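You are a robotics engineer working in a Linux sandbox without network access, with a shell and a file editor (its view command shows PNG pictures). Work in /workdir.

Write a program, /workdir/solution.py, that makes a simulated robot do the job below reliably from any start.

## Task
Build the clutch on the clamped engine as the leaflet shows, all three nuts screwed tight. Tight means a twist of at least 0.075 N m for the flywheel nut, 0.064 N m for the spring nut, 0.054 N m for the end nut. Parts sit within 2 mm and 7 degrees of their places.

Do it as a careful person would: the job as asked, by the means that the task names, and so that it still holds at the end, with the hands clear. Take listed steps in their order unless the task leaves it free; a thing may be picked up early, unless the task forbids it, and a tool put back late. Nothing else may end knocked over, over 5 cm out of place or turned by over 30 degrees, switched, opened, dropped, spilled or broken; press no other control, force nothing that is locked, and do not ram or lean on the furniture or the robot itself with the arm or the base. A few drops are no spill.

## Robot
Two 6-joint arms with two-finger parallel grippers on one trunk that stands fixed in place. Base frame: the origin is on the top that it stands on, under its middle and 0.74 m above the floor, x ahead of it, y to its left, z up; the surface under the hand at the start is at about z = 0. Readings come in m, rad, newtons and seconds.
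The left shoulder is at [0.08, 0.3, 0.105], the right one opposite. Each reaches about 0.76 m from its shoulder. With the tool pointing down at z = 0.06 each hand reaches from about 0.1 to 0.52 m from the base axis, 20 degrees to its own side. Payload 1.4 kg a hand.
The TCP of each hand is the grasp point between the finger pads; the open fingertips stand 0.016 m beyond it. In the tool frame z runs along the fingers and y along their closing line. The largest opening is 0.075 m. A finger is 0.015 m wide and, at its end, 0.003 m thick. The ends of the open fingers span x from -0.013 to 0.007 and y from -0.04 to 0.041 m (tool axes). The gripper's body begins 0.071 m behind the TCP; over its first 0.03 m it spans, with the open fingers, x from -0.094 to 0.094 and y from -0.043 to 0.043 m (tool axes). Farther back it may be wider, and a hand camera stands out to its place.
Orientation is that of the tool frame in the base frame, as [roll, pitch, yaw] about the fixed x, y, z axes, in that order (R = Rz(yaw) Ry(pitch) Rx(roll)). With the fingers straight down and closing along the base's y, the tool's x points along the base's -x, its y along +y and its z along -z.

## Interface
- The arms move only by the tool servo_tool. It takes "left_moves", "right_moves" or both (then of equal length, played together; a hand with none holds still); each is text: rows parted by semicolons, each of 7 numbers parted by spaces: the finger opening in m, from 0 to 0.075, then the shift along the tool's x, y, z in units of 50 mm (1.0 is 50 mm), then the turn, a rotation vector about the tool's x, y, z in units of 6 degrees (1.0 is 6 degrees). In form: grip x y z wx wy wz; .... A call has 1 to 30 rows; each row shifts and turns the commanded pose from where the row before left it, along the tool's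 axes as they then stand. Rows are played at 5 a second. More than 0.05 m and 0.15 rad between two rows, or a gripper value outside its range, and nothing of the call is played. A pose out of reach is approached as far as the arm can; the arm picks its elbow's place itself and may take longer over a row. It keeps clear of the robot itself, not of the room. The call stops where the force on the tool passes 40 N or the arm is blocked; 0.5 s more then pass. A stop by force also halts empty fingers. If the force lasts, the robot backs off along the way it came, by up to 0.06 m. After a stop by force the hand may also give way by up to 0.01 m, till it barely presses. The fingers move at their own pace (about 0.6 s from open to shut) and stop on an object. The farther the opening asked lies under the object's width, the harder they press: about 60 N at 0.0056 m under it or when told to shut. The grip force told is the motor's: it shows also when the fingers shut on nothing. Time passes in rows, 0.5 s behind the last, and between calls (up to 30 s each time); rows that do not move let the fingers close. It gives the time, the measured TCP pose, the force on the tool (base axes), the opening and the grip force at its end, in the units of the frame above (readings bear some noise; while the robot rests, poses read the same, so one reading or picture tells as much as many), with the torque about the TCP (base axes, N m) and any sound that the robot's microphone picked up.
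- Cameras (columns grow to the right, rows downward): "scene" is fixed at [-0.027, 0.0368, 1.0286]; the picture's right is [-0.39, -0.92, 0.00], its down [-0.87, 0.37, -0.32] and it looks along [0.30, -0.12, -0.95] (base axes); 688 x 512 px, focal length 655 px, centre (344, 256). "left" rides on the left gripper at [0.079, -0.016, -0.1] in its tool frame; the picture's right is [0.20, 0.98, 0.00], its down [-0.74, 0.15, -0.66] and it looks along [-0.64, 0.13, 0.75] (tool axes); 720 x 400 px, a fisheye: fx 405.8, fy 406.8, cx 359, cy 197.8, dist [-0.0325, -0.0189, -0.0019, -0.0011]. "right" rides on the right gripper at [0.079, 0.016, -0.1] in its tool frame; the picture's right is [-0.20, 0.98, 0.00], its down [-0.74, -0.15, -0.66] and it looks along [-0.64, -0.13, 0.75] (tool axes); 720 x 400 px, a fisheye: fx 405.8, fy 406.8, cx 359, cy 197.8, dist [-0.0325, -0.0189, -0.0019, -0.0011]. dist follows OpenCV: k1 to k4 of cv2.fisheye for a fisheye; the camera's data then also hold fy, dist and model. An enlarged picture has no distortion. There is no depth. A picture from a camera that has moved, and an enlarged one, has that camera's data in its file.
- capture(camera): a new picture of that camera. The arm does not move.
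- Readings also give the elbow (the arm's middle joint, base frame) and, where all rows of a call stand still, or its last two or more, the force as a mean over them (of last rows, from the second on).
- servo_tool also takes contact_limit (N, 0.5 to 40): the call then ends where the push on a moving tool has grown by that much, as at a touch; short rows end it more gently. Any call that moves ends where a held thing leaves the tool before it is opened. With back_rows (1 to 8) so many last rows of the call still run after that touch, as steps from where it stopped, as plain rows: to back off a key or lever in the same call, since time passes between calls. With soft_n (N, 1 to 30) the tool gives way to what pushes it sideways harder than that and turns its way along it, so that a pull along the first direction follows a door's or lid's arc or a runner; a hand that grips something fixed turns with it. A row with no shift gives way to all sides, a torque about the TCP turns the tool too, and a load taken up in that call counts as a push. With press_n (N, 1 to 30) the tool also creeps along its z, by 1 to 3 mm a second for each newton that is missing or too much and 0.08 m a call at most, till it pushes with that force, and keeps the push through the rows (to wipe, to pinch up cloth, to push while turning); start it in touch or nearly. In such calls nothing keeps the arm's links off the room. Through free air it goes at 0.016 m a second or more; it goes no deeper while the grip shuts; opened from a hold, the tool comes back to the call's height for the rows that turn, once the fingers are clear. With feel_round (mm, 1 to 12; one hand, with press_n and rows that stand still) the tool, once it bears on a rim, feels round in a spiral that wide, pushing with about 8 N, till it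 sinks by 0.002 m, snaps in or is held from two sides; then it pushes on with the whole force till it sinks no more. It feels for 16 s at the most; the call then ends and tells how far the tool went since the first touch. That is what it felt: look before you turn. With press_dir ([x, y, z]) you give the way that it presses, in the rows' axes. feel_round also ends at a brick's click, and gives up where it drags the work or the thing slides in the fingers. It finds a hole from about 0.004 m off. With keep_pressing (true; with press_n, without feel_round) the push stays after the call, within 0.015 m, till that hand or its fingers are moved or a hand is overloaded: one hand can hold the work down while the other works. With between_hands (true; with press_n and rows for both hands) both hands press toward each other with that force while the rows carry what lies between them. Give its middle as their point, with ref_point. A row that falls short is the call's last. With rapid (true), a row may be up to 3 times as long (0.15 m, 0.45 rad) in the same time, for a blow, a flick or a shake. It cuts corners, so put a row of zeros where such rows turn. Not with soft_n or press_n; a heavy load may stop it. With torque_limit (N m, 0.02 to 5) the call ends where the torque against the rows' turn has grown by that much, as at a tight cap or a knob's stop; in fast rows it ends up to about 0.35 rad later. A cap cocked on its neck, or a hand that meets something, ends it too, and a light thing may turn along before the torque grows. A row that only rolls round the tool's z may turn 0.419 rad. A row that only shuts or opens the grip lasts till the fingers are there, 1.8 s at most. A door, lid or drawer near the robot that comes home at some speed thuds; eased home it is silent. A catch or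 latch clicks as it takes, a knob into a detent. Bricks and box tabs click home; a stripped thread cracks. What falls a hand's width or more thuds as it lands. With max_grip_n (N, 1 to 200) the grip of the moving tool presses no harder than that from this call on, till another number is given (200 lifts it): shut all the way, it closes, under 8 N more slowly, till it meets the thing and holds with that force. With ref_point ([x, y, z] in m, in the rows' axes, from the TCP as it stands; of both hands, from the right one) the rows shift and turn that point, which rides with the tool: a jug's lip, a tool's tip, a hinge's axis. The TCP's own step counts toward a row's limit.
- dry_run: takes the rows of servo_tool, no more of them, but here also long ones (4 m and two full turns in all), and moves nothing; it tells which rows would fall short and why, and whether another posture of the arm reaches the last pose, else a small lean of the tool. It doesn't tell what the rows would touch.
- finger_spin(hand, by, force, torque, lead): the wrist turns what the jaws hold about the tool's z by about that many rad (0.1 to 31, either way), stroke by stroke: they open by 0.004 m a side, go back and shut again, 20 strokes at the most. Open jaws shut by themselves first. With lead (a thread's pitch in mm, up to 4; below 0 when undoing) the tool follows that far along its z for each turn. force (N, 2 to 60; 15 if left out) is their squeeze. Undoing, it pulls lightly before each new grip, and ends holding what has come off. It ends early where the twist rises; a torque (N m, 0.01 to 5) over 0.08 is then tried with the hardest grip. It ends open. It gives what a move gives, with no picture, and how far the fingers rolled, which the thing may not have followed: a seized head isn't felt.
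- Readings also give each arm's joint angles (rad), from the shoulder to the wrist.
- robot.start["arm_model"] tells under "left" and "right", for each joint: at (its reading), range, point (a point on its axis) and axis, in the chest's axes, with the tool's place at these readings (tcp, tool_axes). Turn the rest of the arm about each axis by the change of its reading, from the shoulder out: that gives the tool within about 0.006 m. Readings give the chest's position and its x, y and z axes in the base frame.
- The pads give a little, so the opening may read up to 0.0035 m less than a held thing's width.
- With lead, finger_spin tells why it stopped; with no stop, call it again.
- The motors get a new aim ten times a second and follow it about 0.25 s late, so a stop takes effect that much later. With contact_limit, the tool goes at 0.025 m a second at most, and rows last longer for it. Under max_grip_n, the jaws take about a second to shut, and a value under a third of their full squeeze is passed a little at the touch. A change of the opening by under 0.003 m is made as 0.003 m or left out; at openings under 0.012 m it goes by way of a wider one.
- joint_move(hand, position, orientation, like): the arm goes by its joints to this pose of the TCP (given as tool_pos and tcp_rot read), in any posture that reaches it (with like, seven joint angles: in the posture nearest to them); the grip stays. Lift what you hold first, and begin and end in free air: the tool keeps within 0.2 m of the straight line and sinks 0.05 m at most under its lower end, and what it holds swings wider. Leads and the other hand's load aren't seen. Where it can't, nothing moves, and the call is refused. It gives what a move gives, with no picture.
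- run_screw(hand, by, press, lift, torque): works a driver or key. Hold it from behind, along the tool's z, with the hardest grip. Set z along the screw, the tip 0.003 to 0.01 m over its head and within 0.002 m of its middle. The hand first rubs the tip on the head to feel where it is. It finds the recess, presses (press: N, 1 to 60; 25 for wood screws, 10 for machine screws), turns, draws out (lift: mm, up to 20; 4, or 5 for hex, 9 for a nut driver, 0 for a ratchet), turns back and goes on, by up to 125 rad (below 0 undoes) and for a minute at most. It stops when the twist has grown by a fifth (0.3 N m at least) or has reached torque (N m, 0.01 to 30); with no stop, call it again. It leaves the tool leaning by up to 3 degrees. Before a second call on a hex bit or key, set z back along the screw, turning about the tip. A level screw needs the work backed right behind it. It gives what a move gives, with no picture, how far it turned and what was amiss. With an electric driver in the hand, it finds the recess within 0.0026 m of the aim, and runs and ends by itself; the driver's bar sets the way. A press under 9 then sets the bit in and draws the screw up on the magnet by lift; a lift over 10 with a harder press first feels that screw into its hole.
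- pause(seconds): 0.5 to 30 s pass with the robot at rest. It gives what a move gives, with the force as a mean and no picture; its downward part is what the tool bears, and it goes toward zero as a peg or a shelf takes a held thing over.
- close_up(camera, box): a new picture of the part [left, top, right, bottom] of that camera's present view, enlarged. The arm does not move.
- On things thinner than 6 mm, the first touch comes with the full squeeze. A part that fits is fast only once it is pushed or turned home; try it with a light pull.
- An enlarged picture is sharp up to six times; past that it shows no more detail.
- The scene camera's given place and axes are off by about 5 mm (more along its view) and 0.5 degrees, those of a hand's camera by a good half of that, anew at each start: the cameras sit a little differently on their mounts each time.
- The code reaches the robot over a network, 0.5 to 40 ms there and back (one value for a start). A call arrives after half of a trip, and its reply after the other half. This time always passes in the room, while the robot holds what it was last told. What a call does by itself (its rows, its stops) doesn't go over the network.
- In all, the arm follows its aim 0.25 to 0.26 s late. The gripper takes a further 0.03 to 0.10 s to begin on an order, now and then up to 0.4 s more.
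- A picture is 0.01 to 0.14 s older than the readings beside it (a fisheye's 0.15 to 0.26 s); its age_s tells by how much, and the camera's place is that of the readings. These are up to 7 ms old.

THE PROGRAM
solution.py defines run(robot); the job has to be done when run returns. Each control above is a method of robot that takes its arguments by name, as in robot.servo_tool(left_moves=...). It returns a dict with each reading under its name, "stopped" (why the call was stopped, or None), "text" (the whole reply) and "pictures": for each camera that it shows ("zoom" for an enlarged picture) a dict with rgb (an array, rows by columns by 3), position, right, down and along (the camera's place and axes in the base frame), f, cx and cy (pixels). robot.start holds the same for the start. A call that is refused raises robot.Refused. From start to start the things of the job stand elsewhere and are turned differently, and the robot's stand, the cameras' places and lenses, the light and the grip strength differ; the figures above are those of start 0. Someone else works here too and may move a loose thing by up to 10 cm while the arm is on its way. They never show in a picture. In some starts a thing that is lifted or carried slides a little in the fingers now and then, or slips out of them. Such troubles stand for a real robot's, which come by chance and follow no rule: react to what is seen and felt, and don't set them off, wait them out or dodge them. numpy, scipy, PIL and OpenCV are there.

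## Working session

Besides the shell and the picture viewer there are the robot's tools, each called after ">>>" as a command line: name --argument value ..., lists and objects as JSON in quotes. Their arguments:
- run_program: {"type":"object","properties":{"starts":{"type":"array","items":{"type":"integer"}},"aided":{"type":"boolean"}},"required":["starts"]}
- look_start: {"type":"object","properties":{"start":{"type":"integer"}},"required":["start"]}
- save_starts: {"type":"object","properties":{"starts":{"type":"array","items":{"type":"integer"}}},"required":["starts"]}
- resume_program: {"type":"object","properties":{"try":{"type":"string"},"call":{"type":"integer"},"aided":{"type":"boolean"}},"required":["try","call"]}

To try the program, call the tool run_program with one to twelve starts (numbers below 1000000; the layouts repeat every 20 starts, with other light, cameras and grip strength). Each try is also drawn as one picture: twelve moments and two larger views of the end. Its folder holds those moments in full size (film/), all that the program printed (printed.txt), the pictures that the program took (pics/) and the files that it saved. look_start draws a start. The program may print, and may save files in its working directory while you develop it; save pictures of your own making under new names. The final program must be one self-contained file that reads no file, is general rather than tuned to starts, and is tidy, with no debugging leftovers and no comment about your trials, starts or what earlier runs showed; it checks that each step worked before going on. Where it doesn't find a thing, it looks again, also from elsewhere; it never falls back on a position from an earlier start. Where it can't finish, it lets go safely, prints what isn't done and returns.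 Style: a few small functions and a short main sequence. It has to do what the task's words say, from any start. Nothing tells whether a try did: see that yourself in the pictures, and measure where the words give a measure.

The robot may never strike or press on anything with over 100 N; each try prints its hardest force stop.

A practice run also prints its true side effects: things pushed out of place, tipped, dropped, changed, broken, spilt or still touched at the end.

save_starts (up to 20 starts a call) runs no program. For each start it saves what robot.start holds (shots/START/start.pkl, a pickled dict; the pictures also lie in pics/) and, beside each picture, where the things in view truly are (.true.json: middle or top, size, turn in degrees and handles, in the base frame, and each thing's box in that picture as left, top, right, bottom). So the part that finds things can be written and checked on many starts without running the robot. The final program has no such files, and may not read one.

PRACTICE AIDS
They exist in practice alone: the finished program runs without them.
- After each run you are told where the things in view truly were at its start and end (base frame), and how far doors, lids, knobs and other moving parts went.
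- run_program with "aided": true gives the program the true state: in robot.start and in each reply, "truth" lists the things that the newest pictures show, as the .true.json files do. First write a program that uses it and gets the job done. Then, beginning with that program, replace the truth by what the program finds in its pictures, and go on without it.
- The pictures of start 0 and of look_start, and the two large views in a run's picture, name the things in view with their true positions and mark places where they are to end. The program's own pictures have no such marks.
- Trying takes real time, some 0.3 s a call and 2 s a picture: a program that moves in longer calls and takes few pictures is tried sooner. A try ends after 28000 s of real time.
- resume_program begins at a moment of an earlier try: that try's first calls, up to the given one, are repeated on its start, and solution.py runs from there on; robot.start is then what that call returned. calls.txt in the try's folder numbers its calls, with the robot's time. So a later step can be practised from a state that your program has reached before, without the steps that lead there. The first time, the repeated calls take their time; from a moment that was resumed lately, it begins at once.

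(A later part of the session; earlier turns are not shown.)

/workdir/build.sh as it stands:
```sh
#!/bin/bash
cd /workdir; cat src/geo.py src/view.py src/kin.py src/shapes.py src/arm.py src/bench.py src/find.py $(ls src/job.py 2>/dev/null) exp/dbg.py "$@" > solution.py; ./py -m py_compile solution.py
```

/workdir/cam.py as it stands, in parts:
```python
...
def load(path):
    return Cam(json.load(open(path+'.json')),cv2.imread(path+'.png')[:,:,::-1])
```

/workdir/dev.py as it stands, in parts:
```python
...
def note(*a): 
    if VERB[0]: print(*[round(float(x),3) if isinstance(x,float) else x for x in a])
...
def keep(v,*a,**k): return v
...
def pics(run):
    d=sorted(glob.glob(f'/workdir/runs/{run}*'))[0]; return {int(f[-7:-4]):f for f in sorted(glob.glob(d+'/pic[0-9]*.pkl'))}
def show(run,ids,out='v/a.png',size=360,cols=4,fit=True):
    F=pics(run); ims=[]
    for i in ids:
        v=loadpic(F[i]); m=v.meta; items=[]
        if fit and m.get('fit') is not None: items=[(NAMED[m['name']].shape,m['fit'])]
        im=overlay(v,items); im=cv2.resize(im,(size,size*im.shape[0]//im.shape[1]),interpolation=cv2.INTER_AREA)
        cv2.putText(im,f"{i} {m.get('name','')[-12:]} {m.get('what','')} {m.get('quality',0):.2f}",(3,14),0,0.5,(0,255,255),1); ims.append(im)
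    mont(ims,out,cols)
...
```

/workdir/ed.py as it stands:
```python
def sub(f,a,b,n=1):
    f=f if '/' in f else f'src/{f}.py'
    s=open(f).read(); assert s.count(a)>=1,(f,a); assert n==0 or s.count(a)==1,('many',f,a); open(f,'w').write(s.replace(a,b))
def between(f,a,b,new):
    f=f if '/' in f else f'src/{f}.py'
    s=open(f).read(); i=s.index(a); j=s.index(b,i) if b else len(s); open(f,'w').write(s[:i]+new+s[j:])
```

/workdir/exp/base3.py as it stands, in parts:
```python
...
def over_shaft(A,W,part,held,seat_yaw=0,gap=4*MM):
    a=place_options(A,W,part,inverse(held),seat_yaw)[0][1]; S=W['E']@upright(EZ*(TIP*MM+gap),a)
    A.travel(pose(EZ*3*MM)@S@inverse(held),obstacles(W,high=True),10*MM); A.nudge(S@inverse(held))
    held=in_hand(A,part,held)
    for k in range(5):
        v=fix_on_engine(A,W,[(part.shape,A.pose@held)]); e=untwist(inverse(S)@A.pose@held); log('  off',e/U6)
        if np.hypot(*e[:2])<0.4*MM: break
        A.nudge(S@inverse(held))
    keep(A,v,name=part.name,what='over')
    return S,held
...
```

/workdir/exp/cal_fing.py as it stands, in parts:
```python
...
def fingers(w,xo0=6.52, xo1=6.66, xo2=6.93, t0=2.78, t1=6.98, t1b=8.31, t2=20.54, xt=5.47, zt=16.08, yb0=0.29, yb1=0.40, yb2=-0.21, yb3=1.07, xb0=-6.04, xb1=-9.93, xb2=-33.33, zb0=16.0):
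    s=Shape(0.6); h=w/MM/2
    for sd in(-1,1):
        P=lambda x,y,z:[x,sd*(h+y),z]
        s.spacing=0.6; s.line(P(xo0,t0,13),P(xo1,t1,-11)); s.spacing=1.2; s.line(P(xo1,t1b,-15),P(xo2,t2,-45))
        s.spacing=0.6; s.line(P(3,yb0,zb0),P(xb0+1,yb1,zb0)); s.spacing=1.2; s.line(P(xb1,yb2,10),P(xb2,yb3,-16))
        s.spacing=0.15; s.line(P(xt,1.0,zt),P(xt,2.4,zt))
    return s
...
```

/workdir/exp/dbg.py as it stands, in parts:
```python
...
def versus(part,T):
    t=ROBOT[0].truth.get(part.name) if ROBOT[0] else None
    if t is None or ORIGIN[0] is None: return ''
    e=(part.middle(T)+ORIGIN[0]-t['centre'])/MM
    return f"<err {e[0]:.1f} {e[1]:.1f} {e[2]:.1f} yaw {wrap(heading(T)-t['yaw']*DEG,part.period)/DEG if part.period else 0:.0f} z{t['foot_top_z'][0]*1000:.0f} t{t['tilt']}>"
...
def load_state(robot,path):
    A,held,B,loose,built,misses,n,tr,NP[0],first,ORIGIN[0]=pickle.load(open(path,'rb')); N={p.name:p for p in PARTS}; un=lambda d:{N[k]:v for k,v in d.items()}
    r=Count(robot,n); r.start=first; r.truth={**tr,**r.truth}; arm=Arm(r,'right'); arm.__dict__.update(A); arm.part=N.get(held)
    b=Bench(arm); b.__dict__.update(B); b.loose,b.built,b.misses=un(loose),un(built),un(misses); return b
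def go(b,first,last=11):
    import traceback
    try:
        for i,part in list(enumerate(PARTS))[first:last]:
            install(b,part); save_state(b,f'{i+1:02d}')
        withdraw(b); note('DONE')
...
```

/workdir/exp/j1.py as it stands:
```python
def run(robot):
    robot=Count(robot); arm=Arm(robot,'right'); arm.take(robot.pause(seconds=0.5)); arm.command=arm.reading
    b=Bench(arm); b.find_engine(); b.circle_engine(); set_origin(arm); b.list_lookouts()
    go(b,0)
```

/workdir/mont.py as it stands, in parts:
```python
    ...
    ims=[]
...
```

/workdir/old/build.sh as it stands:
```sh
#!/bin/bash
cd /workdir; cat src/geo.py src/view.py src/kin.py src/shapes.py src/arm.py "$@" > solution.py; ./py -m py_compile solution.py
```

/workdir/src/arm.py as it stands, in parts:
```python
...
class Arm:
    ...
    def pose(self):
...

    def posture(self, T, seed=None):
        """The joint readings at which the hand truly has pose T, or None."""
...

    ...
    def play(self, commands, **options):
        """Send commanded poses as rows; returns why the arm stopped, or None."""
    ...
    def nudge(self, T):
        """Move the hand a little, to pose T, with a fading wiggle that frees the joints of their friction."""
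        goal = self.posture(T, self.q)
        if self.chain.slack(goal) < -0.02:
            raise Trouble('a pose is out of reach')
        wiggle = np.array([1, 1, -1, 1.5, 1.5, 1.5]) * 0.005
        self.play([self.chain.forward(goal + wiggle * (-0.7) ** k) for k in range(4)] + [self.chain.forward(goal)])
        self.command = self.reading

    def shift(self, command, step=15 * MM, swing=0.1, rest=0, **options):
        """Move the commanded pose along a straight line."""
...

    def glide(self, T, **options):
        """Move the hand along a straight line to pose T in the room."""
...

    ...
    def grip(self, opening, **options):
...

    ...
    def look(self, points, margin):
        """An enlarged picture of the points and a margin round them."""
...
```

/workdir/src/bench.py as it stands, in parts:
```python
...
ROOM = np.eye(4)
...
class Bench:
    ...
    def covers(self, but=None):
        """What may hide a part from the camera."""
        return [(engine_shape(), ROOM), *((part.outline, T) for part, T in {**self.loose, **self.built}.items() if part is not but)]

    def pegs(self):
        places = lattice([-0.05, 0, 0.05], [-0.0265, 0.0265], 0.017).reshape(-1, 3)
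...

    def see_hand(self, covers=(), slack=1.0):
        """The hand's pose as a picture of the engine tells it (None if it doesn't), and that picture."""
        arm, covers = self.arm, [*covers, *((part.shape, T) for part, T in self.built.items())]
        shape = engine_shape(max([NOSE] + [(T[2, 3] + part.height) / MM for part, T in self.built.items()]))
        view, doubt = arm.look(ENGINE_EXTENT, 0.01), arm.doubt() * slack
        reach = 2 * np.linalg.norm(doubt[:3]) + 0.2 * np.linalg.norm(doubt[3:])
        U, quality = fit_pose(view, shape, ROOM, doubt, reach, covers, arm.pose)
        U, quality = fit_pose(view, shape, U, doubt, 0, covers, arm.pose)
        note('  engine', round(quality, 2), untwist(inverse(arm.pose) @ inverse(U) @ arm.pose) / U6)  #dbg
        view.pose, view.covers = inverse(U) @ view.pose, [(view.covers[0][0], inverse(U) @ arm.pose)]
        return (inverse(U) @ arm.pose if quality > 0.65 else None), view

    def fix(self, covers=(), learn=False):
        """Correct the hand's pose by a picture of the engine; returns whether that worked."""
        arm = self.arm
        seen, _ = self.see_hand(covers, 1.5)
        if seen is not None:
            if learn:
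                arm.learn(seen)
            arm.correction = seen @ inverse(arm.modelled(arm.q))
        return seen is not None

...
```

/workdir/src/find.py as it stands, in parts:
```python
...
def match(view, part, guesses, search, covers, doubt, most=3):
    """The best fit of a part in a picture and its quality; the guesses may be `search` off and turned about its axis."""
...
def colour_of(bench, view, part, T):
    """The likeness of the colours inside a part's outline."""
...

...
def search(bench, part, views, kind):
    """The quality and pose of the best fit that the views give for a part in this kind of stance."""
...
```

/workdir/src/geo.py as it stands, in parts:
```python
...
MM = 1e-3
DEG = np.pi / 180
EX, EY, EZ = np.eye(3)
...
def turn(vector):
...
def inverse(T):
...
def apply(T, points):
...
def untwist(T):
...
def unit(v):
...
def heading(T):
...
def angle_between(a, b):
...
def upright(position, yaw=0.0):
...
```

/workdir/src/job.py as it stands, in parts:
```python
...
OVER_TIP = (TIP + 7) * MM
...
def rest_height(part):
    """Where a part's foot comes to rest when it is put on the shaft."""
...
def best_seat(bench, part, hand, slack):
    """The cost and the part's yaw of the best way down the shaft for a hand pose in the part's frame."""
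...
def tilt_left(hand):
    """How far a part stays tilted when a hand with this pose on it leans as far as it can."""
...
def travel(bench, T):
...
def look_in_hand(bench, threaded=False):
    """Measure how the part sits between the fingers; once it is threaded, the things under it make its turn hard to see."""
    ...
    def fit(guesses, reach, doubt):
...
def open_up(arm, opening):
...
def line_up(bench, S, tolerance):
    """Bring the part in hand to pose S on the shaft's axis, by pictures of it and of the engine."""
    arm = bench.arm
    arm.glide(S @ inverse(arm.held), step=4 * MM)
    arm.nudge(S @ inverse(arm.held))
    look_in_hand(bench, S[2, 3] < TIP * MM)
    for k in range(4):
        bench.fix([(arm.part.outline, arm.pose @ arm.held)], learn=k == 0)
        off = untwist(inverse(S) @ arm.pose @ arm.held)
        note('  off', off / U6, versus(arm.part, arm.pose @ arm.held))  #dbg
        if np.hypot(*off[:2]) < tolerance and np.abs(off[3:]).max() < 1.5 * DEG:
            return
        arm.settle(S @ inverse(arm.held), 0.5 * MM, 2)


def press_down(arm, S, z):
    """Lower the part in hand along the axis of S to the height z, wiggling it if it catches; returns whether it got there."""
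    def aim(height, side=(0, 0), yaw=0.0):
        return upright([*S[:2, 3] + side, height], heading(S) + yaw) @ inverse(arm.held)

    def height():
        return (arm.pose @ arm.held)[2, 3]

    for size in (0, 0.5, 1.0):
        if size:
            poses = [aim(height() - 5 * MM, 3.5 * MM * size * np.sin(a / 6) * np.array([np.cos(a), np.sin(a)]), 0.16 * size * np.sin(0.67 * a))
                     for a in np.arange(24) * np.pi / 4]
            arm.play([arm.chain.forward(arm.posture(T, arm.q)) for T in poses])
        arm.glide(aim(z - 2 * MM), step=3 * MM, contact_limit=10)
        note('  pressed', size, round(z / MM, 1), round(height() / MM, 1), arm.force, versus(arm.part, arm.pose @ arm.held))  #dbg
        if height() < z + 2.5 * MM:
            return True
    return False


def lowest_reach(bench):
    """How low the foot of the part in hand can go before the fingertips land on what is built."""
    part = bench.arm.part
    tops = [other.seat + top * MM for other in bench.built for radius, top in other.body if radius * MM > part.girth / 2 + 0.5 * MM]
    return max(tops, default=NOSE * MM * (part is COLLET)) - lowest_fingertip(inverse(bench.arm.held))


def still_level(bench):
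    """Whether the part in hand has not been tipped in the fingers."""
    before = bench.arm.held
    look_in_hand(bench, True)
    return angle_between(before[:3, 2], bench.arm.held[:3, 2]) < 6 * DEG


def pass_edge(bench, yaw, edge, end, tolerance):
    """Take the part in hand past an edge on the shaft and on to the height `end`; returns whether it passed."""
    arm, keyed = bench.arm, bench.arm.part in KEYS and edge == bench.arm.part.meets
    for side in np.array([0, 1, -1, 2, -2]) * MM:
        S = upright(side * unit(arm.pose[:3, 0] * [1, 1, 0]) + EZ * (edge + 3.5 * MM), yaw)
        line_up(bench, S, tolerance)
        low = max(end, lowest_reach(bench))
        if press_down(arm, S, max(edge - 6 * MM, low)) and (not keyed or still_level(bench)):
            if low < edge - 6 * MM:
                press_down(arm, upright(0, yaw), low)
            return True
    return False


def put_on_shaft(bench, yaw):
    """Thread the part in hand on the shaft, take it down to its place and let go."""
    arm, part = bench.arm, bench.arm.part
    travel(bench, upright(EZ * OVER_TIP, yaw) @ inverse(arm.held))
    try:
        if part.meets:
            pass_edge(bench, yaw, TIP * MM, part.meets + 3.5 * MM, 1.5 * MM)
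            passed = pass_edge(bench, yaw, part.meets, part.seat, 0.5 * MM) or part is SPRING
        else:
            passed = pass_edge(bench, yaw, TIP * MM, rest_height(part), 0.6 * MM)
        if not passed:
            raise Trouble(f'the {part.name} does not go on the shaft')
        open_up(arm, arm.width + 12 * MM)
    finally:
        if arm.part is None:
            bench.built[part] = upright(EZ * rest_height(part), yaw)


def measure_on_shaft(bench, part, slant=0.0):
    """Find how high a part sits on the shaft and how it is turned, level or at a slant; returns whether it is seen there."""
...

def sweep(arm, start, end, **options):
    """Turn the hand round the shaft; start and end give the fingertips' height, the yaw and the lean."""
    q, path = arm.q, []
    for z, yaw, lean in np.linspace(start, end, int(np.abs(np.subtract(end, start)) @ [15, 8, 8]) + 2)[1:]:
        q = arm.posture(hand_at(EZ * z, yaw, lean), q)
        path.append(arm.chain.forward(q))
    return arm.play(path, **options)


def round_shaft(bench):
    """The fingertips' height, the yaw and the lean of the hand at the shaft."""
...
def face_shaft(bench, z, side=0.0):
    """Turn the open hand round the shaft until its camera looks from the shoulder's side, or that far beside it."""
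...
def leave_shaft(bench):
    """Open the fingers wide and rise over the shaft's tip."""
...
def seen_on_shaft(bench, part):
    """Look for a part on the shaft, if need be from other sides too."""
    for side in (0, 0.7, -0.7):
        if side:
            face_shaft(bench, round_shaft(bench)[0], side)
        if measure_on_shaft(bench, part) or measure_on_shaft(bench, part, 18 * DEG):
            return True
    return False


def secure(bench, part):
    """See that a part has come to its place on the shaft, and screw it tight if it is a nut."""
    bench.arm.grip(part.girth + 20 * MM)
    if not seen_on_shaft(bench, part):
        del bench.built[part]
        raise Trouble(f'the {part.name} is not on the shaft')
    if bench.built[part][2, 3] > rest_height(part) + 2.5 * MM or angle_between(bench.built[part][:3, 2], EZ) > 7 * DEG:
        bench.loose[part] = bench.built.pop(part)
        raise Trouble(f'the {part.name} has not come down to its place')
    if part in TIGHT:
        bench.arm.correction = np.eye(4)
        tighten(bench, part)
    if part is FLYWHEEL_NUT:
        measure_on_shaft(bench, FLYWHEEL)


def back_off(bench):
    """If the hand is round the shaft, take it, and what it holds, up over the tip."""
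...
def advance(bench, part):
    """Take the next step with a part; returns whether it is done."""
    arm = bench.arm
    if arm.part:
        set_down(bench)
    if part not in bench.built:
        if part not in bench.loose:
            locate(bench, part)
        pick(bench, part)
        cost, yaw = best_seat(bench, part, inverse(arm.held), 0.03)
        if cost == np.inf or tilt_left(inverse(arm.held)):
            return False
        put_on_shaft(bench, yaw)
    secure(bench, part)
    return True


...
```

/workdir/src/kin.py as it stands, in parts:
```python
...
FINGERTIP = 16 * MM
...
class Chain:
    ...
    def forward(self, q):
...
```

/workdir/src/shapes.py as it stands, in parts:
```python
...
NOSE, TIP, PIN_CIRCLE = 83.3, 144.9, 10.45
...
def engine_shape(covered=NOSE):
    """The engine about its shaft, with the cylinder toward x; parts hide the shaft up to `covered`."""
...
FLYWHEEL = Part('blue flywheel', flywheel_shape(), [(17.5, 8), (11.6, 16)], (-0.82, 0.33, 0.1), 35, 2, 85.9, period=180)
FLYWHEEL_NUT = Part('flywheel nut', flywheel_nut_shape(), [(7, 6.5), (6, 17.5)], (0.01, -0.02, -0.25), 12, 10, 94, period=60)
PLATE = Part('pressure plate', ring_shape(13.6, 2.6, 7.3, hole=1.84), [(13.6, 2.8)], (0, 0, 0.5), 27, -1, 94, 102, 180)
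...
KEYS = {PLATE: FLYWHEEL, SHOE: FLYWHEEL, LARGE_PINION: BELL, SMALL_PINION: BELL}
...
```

```bash
cd /workdir; for f in runs/03[024]_*/log.txt; do sed -n '/clutch spring grip/,/STATE 06/p' $f | grep pressed | awk '{printf "%s:%s/%s ", $4,$5,$6}'; echo; done; cat > /tmp/e.py <<'EOF'
import sys; sys.path.insert(0,'/workdir')
from ed import *
between('job','def press_down(','def lowest_reach','''def press_down(arm, S, z):
    """Lower the part in hand along the axis of S to the height z, circling if it catches; returns whether it got there."""
    def aim(height, side=(0, 0)):
        return upright([*S[:2, 3] + side, height], heading(S)) @ inverse(arm.held)

    def height():
        return (arm.pose @ arm.held)[2, 3]

    for size in (0, 1.8 * MM, 3.5 * MM):
        if size:
            poses = [aim(height() - 4 * MM, size * np.sin(a / 6) * np.array([np.cos(a), np.sin(a)])) for a in np.arange(24) * np.pi / 4]
            arm.play([arm.chain.forward(arm.posture(T, arm.q)) for T in poses])
        arm.glide(aim(z - 2 * MM), step=3 * MM, contact_limit=10)
        note('  pressed', size / MM, round(z / MM, 1), round(height() / MM, 1), arm.force, versus(arm.part, arm.pose @ arm.held), 'at', (turn(-EZ * heading(arm.base) - EZ * arm.q[0] * arm.chain.axes[0, 2]) @ (arm.pose @ arm.held)[:3, 3])[:2] / MM)  #dbg
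        if height() < z + 2.5 * MM:
            return True
    return False


''')
between('job','def still_level(','def sweep(','''def still_level(bench):
    """Whether the part in hand has not been tipped in the fingers."""
    before = bench.arm.held
    look_in_hand(bench, True)
    return angle_between(before[:3, 2], bench.arm.held[:3, 2]) < 4.5 * DEG


def pass_edge(bench, yaw, side, edge, end, tolerance):
    """Take the part in hand past an edge on the shaft and on to the height `end`; returns whether it passed."""
    arm = bench.arm
    S = upright(side * unit(arm.pose[:3, 0] * [1, 1, 0]) + EZ * (edge + 3.5 * MM), yaw)
    line_up(bench, S, tolerance)
    end = max(end, lowest_reach(bench))
    if not press_down(arm, S, max(edge - 6 * MM, end)):
        return False
    return end >= edge - 6 * MM or press_down(arm, upright(0, yaw), end) or not arm.part.meets


def take_down(bench, yaw, side):
    """Lower the part in hand from over the shaft's tip to its place, aiming a little to one side; returns whether it got there."""
    part = bench.arm.part
    if not part.meets:
        return pass_edge(bench, yaw, side, TIP * MM, rest_height(part), 0.6 * MM)
    return (pass_edge(bench, yaw, 0, TIP * MM, part.meets + 3.5 * MM, 1.5 * MM)
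            and pass_edge(bench, yaw, side, part.meets, part.seat, 0.5 * MM) and (part not in KEYS or still_level(bench)))


def put_on_shaft(bench):
    """Thread the part in hand on the shaft and let it go in its place; returns whether that worked with this grip."""
    arm, part = bench.arm, bench.arm.part
    for side in np.array([0, 0, 1, -1, 2, -2]) * MM:
        hand = inverse(arm.held)
        cost, yaw = best_seat(bench, part, hand, 0.03)
        if cost == np.inf or tilt_left(hand) or abs(hand[2, 1]) > 0.1:
            break
        travel(bench, upright(EZ * OVER_TIP, yaw) @ hand)
        try:
            if take_down(bench, yaw, side):
                open_up(arm, arm.width + 12 * MM)
                return True
            back_off(bench)
        finally:
            if arm.part is None:
                bench.built[part] = upright(EZ * rest_height(part), yaw)
        look_in_hand(bench)
        if part in KEYS:  # rubbing on it may have turned it
            measure_on_shaft(bench, KEYS[part])
    return False


def fit_on_shaft(bench, part, view, top, slant):
    """The pose and quality of the best fit of a part on the shaft up to the height `top`, level or at a slant."""
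    tilts = [turn(slant * turn(EZ * side * np.pi / 4)[0]) for side in range(8 if slant else 1)]
    guesses = [pose(EZ * z, R) @ upright(0, heading(bench.built[part])) for z in np.arange(part.seat, top, 2.5 * MM) for R in tilts]
    doubt = np.r_[0.7 * MM, 0.7 * MM, 2 * MM, 0.02, 0.02, 0.1] + slant * np.r_[3 * MM, 3 * MM, 0, 0.4, 0.4, 0]
    T, quality = match(view, part, guesses, 2 * MM, bench.covers(part)[1:], doubt)
    eye, ray = view.pose[:3, 3], part.middle(T) - view.pose[:3, 3]
    middle = eye - ray * (eye[:2] @ ray[:2]) / (ray[:2] @ ray[:2])
    note('  on shaft', part.name, slant, round(quality, 2), round(colour_of(bench, view, part, T), 2), untwist(T) / U6, 'z', round((middle[2] - part.height / 2) / MM, 1), versus(part, upright(EZ * (middle[2] - part.height / 2), heading(T)))); keep(view, 'seat', name=part.name, fit=T, quality=quality)  #dbg
    if slant:
        return T, (quality - 0.08) * (np.hypot(*part.middle(T)[:2]) < 4.5 * MM and colour_of(bench, view, part, T) > 0.15)
    return upright(EZ * (middle[2] - part.height / 2), heading(T)), quality * (np.hypot(*middle[:2]) < 2.5 * MM)


def measure_on_shaft(bench, part, may_slant=False):
    """Find how high a part sits on the shaft and how it is turned; returns whether it is seen there."""
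    bench.fix(learn=True)
    for top in (bench.built[part][2, 3] + 10 * MM, TIP * MM + 3 * MM):
        view = bench.arm.look([EZ * part.seat, EZ * (top + part.height)], part.radius + 4 * MM)
        T, quality = fit_on_shaft(bench, part, view, top, 0)
        if may_slant and quality < 0.78:
            T, quality = max((T, quality), fit_on_shaft(bench, part, view, top, 16 * DEG), key=lambda fit: fit[1])
        if quality > 0.52:
            bench.built[part] = T
            return True
    return False


''')
sub('job','''        if side:
            face_shaft(bench, round_shaft(bench)[0], side)
        if measure_on_shaft(bench, part) or measure_on_shaft(bench, part, 18 * DEG):
            return True''','''        z, _, lean = round_shaft(bench)
        if side or lean < -0.1:
            face_shaft(bench, z, side)
        if measure_on_shaft(bench, part, True):
            return True''')
sub('job','''    if part is FLYWHEEL_NUT:
        measure_on_shaft(bench, FLYWHEEL)
''','''    if part is FLYWHEEL_NUT:
        measure_on_shaft(bench, FLYWHEEL)
    if part is PLATE:
        bench.built[FLYWHEEL] = upright(bench.built[FLYWHEEL][:3, 3], heading(bench.built[PLATE]))
''')
sub('job','''        cost, yaw = best_seat(bench, part, inverse(arm.held), 0.03)
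        if cost == np.inf or tilt_left(inverse(arm.held)):
            return False
        put_on_shaft(bench, yaw)
''','''        if not put_on_shaft(bench):
            return False
''')
sub('job','''bench.fix([(arm.part.outline, arm.pose @ arm.held)], learn=k == 0)''','''bench.fix(learn=k == 0)''')
sub('job','for k in range(4):\n        bench.fix','for k in range(5):\n        bench.fix')
sub('bench','''        """What may hide a part from the camera."""
        return [(engine_shape(), ROOM), *((part.outline, T) for part, T in {**self.loose, **self.built}.items() if part is not but)]
''','''        """What may hide a part from the camera."""
        places = {**self.loose, **self.built, self.arm.part: self.arm.pose @ self.arm.held}
        return [(engine_shape(), ROOM), *((part.outline, T) for part, T in places.items() if part not in (but, None))]
''')
sub('bench','''    def see_hand(self, covers=(), slack=1.0):''','''    def see_hand(self, slack=1.0):''')
sub('bench','''        arm, covers = self.arm, [*covers, *((part.shape, T) for part, T in self.built.items())]
''','''        arm, covers = self.arm, [(part.shape, T) for part, T in self.built.items()]
        covers += [(arm.part.outline, arm.pose @ arm.held)] if arm.part else []
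''')
sub('bench','def fix(self, covers=(), learn=False)','def fix(self, learn=False)')
sub('bench','self.see_hand(covers, 1.5)','self.see_hand(1.5)')
sub('arm','''        wiggle = np.array''','''        if np.abs(goal - self.q).max() > 0.04:
            self.shift(self.chain.forward(goal), step=4 * MM)
        wiggle = np.array''')
EOF
./py /tmp/e.py; cat > exp/r1.py <<'EOF'
def run(robot):
    b=load_state(robot,'/workdir/runs/034_start17/state_03.pkl')
    b.built[FLYWHEEL]=b.built[FLYWHEEL]@upright(0,25*DEG)
    go(b,3,5)
EOF
./build.sh exp/r1.py
```

```text
0:138.9/136.5 0:115.5/113.0 0:106.0/110.5 0.5:106.0/103.9 0:102.0/100.4 
0:138.9/135.7 0:115.5/113.5 0:106.0/110.7 0.5:106.0/106.0 0:102.0/101.9 
0:138.9/135.9 0:115.5/112.9 0:106.0/105.6 0:102.0/101.9 
0:138.9/139.0 0:115.5/114.7 0:106.0/109.4 0.5:106.0/104.1 0:102.0/100.8 
0:138.9/137.3 0:115.5/115.4 0:106.0/109.3 0.5:106.0/107.0 0:102.0/105.1 0.5:102.0/102.6 
0:138.9/137.2 0:115.5/114.0 0:106.0/110.6 0.5:106.0/105.3 0:102.0/100.9 
0:138.9/136.6 0:115.5/113.9 0:106.0/110.8 0.5:106.0/104.2 0:102.0/101.4 

0:138.9/139.1 0:115.5/115.5 0:106.0/110.0 0.5:106.0/104.1 0:102.0/101.0 
0:138.9/140.4 0:115.5/116.0 0:106.0/105.6 0:102.0/102.3 
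0:138.9/137.8 0:115.5/114.8 0:106.0/110.1 0.5:106.0/110.2 1.0:106.0/106.1 0:102.0/104.4 
0:138.9/137.3 0:115.5/114.3 0:106.0/108.4 0:102.0/103.4 
0:138.9/135.7 0:115.5/111.2 0:106.0/108.6 0.5:106.0/108.5 1.0:106.0/108.4 0:102.0/108.4 0.5:102.0/108.2 1.0:102.0/108.0 
0:138.9/137.3 0:115.5/114.9 0:106.0/110.6 0.5:106.0/104.7 0:102.0/101.2 

0:138.9/136.6 0:115.5/113.1 0:106.0/110.5 0.5:106.0/106.5 0:102.0/102.0 
0:138.9/137.5 0:115.5/113.8 0:106.0/110.2 0.5:106.0/105.8 0:102.0/102.4 
0:138.9/135.3 0:115.5/113.0 0:106.0/107.2 0:102.2/103.3 
0:138.9/137.8 0:115.5/114.4 0:106.0/108.4 0:102.0/108.3 0.5:102.0/108.1 1.0:102.0/101.0 
0:138.9/137.1 0:115.5/114.0 0:106.0/109.8 0.5:106.0/106.0 0:102.0/103.0 
```

```bash
cd /workdir; cat > /tmp/s3.py <<'EOF'
import glob,re,sys,collections
import numpy as np
D=collections.defaultdict(list)
for f in sorted(sum((glob.glob(f'/workdir/runs/{r}_*/log.txt') for r in sys.argv[1:]),[])):
    last=None;k=0
    for l in open(f):
        m=re.search(r'pressed (\S+) (\S+) (\S+) ',l)
        if m: last=tuple(map(float,m.groups())); k+=last[0]>0
        m=re.search(r'on shaft ([a-z -]+) ',l)
        if m and last: D[m.group(1)].append(f'{last[2]-last[1]:.1f}'+'w'*k); last=None;k=0
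for k,v in D.items(): print(k,' '.join(v))
EOF
./py /tmp/s3.py 030 032 034
```

```text
brass collet 0.3 -0.1 -0.4 -0.2 1.4 -0.1 -0.2 -0.4 -0.3 -0.8 -1.2 -0.7 0.0 0.5 0.1 0.7 0.0 -0.4 1.9 -0.5
blue flywheel 0.3 0.0 -0.1 -0.5 1.0 5.7ww -0.3 -0.3 0.0 -0.3ww 0.0 -0.1 -0.6 -0.1 -0.3 0.8 0.8w -0.2 -0.3 0.4
flywheel nut 0.6 2.0 1.6 1.9 1.7 1.6 1.8 2.2 0.8 0.1 0.0 0.6 1.6 1.8 0.3 0.9 -0.1w -1.0 1.4 1.1
pressure plate 0.2ww -0.4 0.6 0.2 -0.8 -1.1 -1.0w 2.2w -0.9ww -0.9 -1.0 -0.7 -0.1 -1.0 2.2wwwwwwwwwwwwwwwwwwwwwwwwwwwwwwwwwwwwwwwwwwww 0.8 0.4ww -0.8 0.3 1.2
yellow clutch shoe -0.3 1.0ww 0.3w 0.2ww 1.0 -0.2 0.9w -0.3w 0.6 0.2 -0.4wwww 0.6 1.4 0.2 0.5w 0.8 0.5 0.5
clutch spring -1.6w -0.1w -0.1 -1.2w 0.6ww -1.1w -0.6w -1.0w 0.3 2.4ww 1.4 6.0wwww -0.8w 0.0w 0.4w 1.1 -1.0ww 1.0w
spring nut 0.0 0.4 0.1 -0.2 0.5 0.0 0.4 0.0 -0.2 -0.1 0.1 0.4 0.2 -0.3 0.1 0.6 0.2 -0.2
two-speed clutch bell -0.4 0.7 0.5 -0.4 1.0 0.1w -0.1 0.0 0.4 -0.1 1.2 1.8 0.2 -0.1 0.0 -0.1 0.3 -0.1
large pinion -0.3 0.4 0.0 0.4 -0.2 -0.1 -0.2 0.0 0.8 0.3 1.3 1.1 0.8 0.0 -0.1 1.2 0.7 0.2
small pinion 0.6 0.5 0.1 0.5 1.4 0.2 0.6 0.6 0.8 0.0 2.2 7.3wwwwwwwwww -1.1 0.0 0.8 -1.0 -0.1 0.0
end nut -0.4 -0.1 -0.3 0.0 0.1 -0.2 0.2 -0.3 1.1 -0.1 0.4 0.2 0.6 -0.3 0.5 0.5 -0.6
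```

```bash
cd /workdir; cat > /tmp/e.py <<'EOF'
import sys; sys.path.insert(0,'/workdir')
from ed import *
between('job','def pass_edge(','def put_on_shaft','''def pass_edge(bench, yaw, side, edge, end, tolerance):
    """Take the part in hand past an edge on the shaft and on toward the height `end`; returns whether it passed."""
    arm = bench.arm
    S = upright(side * unit(arm.pose[:3, 0] * [1, 1, 0]) + EZ * (edge + 3.5 * MM), yaw)
    line_up(bench, S, tolerance)
    end = max(end, lowest_reach(bench))
    passed = press_down(arm, S, max(edge - 6 * MM, end))
    if passed and end < edge - 6 * MM:
        press_down(arm, upright(0, yaw), end)
    return passed


def take_down(bench, yaw, side):
    """Lower the part in hand from over the shaft's tip to its place, aiming to one side; returns whether it got there."""
    arm, part = bench.arm, bench.arm.part
    if not part.meets:
        return pass_edge(bench, yaw, side, TIP * MM, rest_height(part), 0.6 * MM)
    pass_edge(bench, yaw, 0, TIP * MM, part.meets + 3.5 * MM, 1.0 * MM)
    if (arm.pose @ arm.held)[2, 3] > part.meets + 7.5 * MM:
        return False
    return pass_edge(bench, yaw, side, part.meets, part.seat, 0.5 * MM) and (part not in KEYS or still_level(bench))


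''')
EOF
./py /tmp/e.py; ./build.sh exp/r1.py
```

```text
(no output)
```

>>> resume_program --try "034_start17" --call 290 --aided true

```text
start 17: the program ran to its end; ended at 790 s after 118 calls; force stops 0; side effects: none; picture: runs/035_start17/film.png
truly, at the start (base frame, m): brass collet middle [0.212, 0.035, 0.021], turned -50.0 degrees; blue flywheel middle [0.393, -0.203, 0.008], turned -125.0 degrees; pressure plate middle [0.226, -0.015, 0.019], turned 25.0 degrees; yellow clutch shoe middle [0.157, -0.31, 0.02], turned 55.0 degrees; clutch spring middle [0.397, 0.032, 0.005], turned -121.0 degrees; two-speed clutch bell middle [0.305, 0.148, 0.021], turned 40.0 degrees; large pinion middle [0.251, -0.276, 0.021], turned 155.0 degrees; small pinion middle [0.322, 0.01, 0.021], turned 175.0 degrees; flywheel nut middle [0.274, -0.345, 0.016], turned 27.0 degrees; spring nut middle [0.204, -0.293, 0.021], turned -70.0 degrees; end nut middle [0.26, 0.048, 0.022], turned -75.0 degrees; thick spring collar middle [0.377, 0.288, 0.016], turned -90.0 degrees; long coil spring middle [0.377, 0.238, 0.034], turned -20.0 degrees; spring cup middle [0.377, 0.338, 0.015], turned -90.0 degrees; short coil spring middle [0.329, 0.238, 0.032], turned 120.0 degrees; thin spring collar middle [0.329, 0.288, 0.013], turned -90.0 degrees
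truly, at the end (base frame, m): blue flywheel middle [0.285, -0.13, 0.094], turned -97.0 degrees; pressure plate middle [0.285, -0.13, 0.095], turned -96.0 degrees; yellow clutch shoe middle [0.285, -0.13, 0.099], turned -95.0 degrees; clutch spring middle [0.397, 0.032, 0.005], turned -121.0 degrees; two-speed clutch bell middle [0.305, 0.148, 0.021], turned 40.0 degrees; large pinion middle [0.251, -0.276, 0.021], turned 155.0 degrees; small pinion middle [0.322, 0.01, 0.021], turned 175.0 degrees; flywheel nut middle [0.285, -0.13, 0.103], turned -171.0 degrees; spring nut middle [0.204, -0.293, 0.021], turned -70.0 degrees; end nut middle [0.26, 0.048, 0.022], turned -75.0 degrees; thick spring collar middle [0.377, 0.288, 0.016], turned -90.0 degrees; long coil spring middle [0.377, 0.238, 0.034], turned -20.0 degrees; spring cup middle [0.377, 0.338, 0.015], turned -90.0 degrees; short coil spring middle [0.329, 0.238, 0.032], turned 120.0 degrees; thin spring collar middle [0.329, 0.288, 0.013], turned -90.0 degrees; spring cup middle [0.329, 0.338, 0.015], turned -90.0 degrees
```

```bash
cd /workdir; W=170 ./lg 035_start17 '.' 'engine\|inspect' | head -70; cat > /tmp/t.py <<'EOF'
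import sys; sys.path.insert(0,'/workdir')
from dev import *
ids=[i for i,f in pics('035_start17').items() if (m:=pickle.load(open(f,'rb'))).get('what')=='seat']
print(ids); show('035_start17',ids,size=400,cols=3)
EOF
./py /tmp/t.py
```

```text
[292 624] pressure plate grip 0.61 lean 10 open 0.043 [0.   0.   0.04]
[303 642]   at [ 0.19  0.31  0.26 -0.25  0.02 -0.08] [-1.2 -0.1 -0.9]
[307 647]   held 0.91 [ 0.42 -0.47  0.4  -0.28 -0.99 -0.2 ] y 0.14 0.026 <err -1.1 0.5 1.2 yaw -0 z51 t0>
[311 656]   held 0.93 [ 0.01 -0.09  0.07  0.21 -0.74  0.33] y 0.14 0.026 <err 1.3 -0.6 0.2 yaw 1 z147 t1>
[312 656]   off [-1.3  -0.34 -0.68 -0.05 -0.05  0.16] <err 0.3 0.2 0.1 yaw 1 z147 t1>
[314 658]   off [-0.13 -0.04  0.29  0.26  0.08  0.14] <err -0.1 0.1 0.1 yaw 1 z148 t1>
[315 660]   pressed 0.0 138.9 136.6 [0.7 1.1 1.1] <err -0.4 0.2 -0.0 yaw 0 z136 t1> at [-0.85 -0.39]
[316 663]   pressed 0.0 105.5 104.5 [0.1 0.9 1.3] <err -0.7 0.1 -0.1 yaw 0 z105 t1> at [-1.1  -0.25]
[319 665]   held 0.93 [ 0.01 -0.02  0.03  0.01 -0.68  0.15] y 0.15 0.026 <err -0.4 -0.3 -0.1 yaw 1 z104 t1>
[320 665]   off [ 1.13 -0.99 -0.54 -0.26  0.02  0.15] <err 0.4 -0.4 0.4 yaw 1 z104 t1>
[323 668]   off [ 0.94  0.67  0.23  0.04 -0.12 -0.03] <err -0.1 0.3 0.1 yaw 0 z105 t1>
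[326 672]   off [-0.29 -0.74 -0.45 -0.15  0.27  0.19] <err 0.2 0.1 0.4 yaw 1 z105 t1>
[329 675]   off [ 0.52 -0.11 -0.33  0.   -0.04  0.01] <err 0.0 0.5 0.6 yaw 0 z105 t1>
[332 678]   off [ 0.06 -0.62  0.66 -0.24  0.08 -0.04] <err 0.4 -0.2 0.6 yaw 0 z106 t1>
[335 683]   pressed 0.0 97.1 102.3 [0.9 2.2 6.8] <err 0.8 -0.9 -0.3 yaw 0 z102 t1> at [ 0.07 -1.25]
[337 689]   pressed 1.8 97.1 102.3 [0.9 0.2 7.8] <err 0.4 0.2 -0.3 yaw 1 z102 t1> at [ 0.42 -0.07]
[339 695]   pressed 3.5 97.1 102.4 [ 2.4 -0.6  8.8] <err 0.2 0.4 -0.2 yaw 1 z102 t1> at [1.81 0.38]
[341 697]   held 0.95 [ 0.02  0.03 -0.05 -0.11 -0.68 -0.2 ] y 0.14 0.026 <err 0.6 -1.2 -0.1 yaw 0 z143 t1>
[343 697]   on shaft blue flywheel 0 0.75 0.86 [ 0.17  0.38 86.12  0.09  0.23 85.03] z 86.5 <err 0.0 0.0 0.5 yaw 3 z86 t0>
[347 703]   held 0.91 [-0.01 -0.05  0.09 -0.   -0.6   0.08] y 0.17 0.026 <err 0.4 0.2 -0.4 yaw 0 z142 t2>
[348 703]   off [ 0.62 -1.05 -6.08 -0.59 -0.44 -0.16] <err -0.1 0.5 -0.3 yaw -0 z142 t2>
[351 706]   off [ 0.01  0.62 -0.15  0.07 -0.05 -0.25] <err -0.4 -0.1 -0.4 yaw -0 z148 t1>
[352 708]   pressed 0.0 138.9 139.6 [0.5 0.3 1.6] <err -0.1 0.4 -0.0 yaw 0 z140 t1> at [-0.48 -0.46]
[353 710]   pressed 0.0 105.5 105.7 [1.4 0.4 0.5] <err -0.4 0.1 0.1 yaw 0 z105 t1> at [-0.87 -0.46]
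[356 713]   held 0.92 [ 0.01  0.05 -0.07  0.   -0.43  0.2 ] y 0.17 0.026 <err -0.6 0.0 0.2 yaw 0 z106 t1>
[357 713]   off [ 0.9  -0.22  0.54 -0.14 -0.2   0.31] <err -0.3 0.1 0.4 yaw 0 z106 t1>
[360 716]   off [ 0.41 -0.03  0.57 -0.11 -0.09 -0.14] <err -0.1 -0.4 0.5 yaw -0 z106 t1>
[361 718]   pressed 0.0 97.1 97.2 [ 0.8  1.1 -0.2] <err 0.5 0.4 -0.4 yaw 1 z97 t1> at [ 0.68 -0.02]
[362 718]   held 0.9 [-0.05 -0.32  0.29 -0.44 -0.43  0.1 ] y 0.23 0.026 <err 0.2 0.5 -0.1 yaw 1 z97 t1>
[366 720]   on shaft pressure plate 0 0.9 0.41 [  0.19   0.18  94.43   0.21   0.03 -95.64] z 94.6 <err 0.0 0.0 1.0 yaw 0 z94 t0>
[366 720] STATE 04 call 366 real 304 cpu 8
[369 724] yellow clutch shoe grip 1.17 lean 15 open 0.043 [0.   0.   0.04]
[379 742]   at [-0.17  0.1  -0.38  0.09  0.06 -0.11] [0.3 0.1 0.7]
[383 747]   held 0.87 [ 0.06 -0.34 -0.08 -0.59  0.11 -0.44] y 0.22 0.026 <err -0.5 -0.7 0.8 yaw -0 z54 t0>
[388 763]   held 0.87 [ 0.    0.01 -0.06  0.29  0.04  0.08] y 0.22 0.026 <err -0.3 0.5 -0.0 yaw 0 z148 t0>
[389 763]   off [ 0.95 -0.17 -0.5   0.22 -0.3  -0.39] <err -0.3 0.1 -0.7 yaw -0 z148 t0>
[390 765]   pressed 0.0 138.9 137.8 [0.5 0.3 1.4] <err 0.5 -0.9 -0.8 yaw 0 z138 t0> at [ 0.37 -0.32]
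[391 768]   pressed 0.0 105.5 104.8 [0.3 0.4 1. ] <err -0.3 0.1 -0.8 yaw 1 z105 t0> at [0.79 0.85]
[394 770]   held 0.86 [-0.    0.03  0.06  0.13  0.05 -0.44] y 0.22 0.026 <err 0.1 -0.7 -0.5 yaw -0 z105 t0>
[395 770]   off [-1.26 -0.02 -0.25  0.15  0.01 -0.31] <err 0.1 0.3 -0.4 yaw 0 z105 t0>
[398 773]   off [ 0.37 -0.11 -0.35 -0.01 -0.04 -0.05] <err -0.1 -0.4 -0.4 yaw -1 z105 t0>
[399 775]   pressed 0.0 97.0 96.6 [-0.3  0.5  1.1] <err -0.1 -0.3 -0.0 yaw -1 z97 t0> at [-0.29 -0.07]
[400 775]   held 0.94 [ 0.04 -0.02  0.04 -0.24 -0.17  0.12] y 0.25 0.026 <err -0.1 -0.3 0.0 yaw -0 z97 t0>
[405 782]   on shaft yellow clutch shoe 0 0.89 0.48 [  0.72  -0.61  96.58  -0.47  -0.05 -93.59] z 97.0 <err 0.0 0.0 0.4 yaw 1 z97 t0>
[405 782] STATE 05 call 405 real 340 cpu 13
[408 790] DONE
[37, 41, 48]
```

View /workdir/v/a.png

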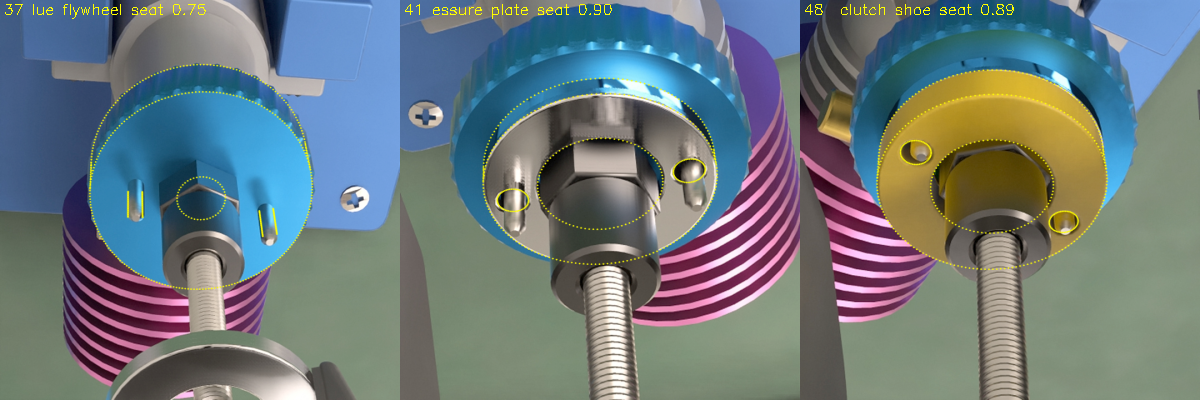

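```bash
cd /workdir; cat > /tmp/e.py <<'EOF'
import sys; sys.path.insert(0,'/workdir')
from ed import *
sub('job','''    arm = bench.arm
    arm.command, tips = arm.reading, apply(arm.pose, EZ * FINGERTIP)
    if np.hypot(*tips[:2]) < 20 * MM and arm.part:
        arm.glide(pose(EZ * max(OVER_TIP - (arm.pose @ arm.held)[2, 3], 0)) @ arm.pose, step=6 * MM)
    elif np.hypot(*tips[:2]) < 20 * MM:
        leave_shaft(bench)
''','''    arm = bench.arm
    if np.hypot(*apply(arm.pose, EZ * FINGERTIP)[:2]) > 20 * MM:
        return
    if arm.part:
        arm.glide(pose(EZ * max(OVER_TIP - (arm.pose @ arm.held)[2, 3], 0)) @ arm.pose, step=6 * MM)
    else:
        leave_shaft(bench)
''')
EOF
./py /tmp/e.py; ./build.sh exp/j1.py; grep -B12 -A3 TROUBLE runs/034_start9/log.txt | grep -v "   search" | cut -c1-170 | tail -12;  grep -B4 -A1 TROUBLE runs/034_start8/log.txt | cut -c1-170
```

```text
[116 195]   off [ 0.42  0.47 -1.01  0.24 -0.01 -0.11] <err -0.2 -0.4 -0.6 yaw -0 z148 t1>
[119 198]   engine 0.89 [ 0.17 -0.14 -0.12  0.01  0.05  0.06]
[119 198]   off [-0.28  0.31 -0.32 -0.08  0.24 -0.01] <err 0.6 -0.1 -0.9 yaw -0 z148 t1>
[120 200]   pressed 0 138.9 138.2 [4.2 1.7 2.7] <err 0.0 -0.0 -0.8 yaw -0 z138 t1>
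[121 204]   pressed 0 85.9 86.3 [2.1 0.9 1.6] <err 0.1 -0.2 -0.7 yaw -0 z86 t1>
[124 207]   engine 0.88 [-0.68  0.17 -0.06 -0.03  0.01 -0.11]
[125 207]   on shaft blue flywheel 0.0 0.83 0.92 [-0.21  0.12 86.06  0.45  0.3  59.73] z 85.9 <err 0.0 0.0 -0.1 yaw -0 z86 t0>
[125 207] STATE 02 call 125 real 186 cpu 34
[127 211] TROUBLE there is no way to grip the flywheel nut <z7 y-152 t95>
[131 234] lookout [-0.09  0.19  0.17] 176 unseen 0.747 286
[136 242] lookout [-0.09  0.27  0.14] 2 unseen 0.558 203
[142 253] lookout [-0.09  0.03  0.17] 149 unseen 0.413 132
[126 221]   on shaft blue flywheel 0.0 0.8 0.72 [ 0.03  0.92 85.98  0.13  0.19 67.93] z 86.4 <err 0.0 -1.0 0.4 yaw 1 z86 t0>
[126 221] STATE 02 call 126 real 222 cpu 42
[128 225] flywheel nut grip 3.33 lean 44 open 0.03 [0.   0.   0.05]
[132 238]   inspect 0.35 0.03 [ -0.31   9.91  -0.19 178.79  -1.28  11.53] <err 79.9 -22.5 2.5 yaw -10 z-2 t95>
[132 238] TROUBLE the flywheel nut is not where it was <z-2 y-117 t95>
[135 250] lookout [-0.16 -0.04  0.14] -152 unseen 0.747 287
```

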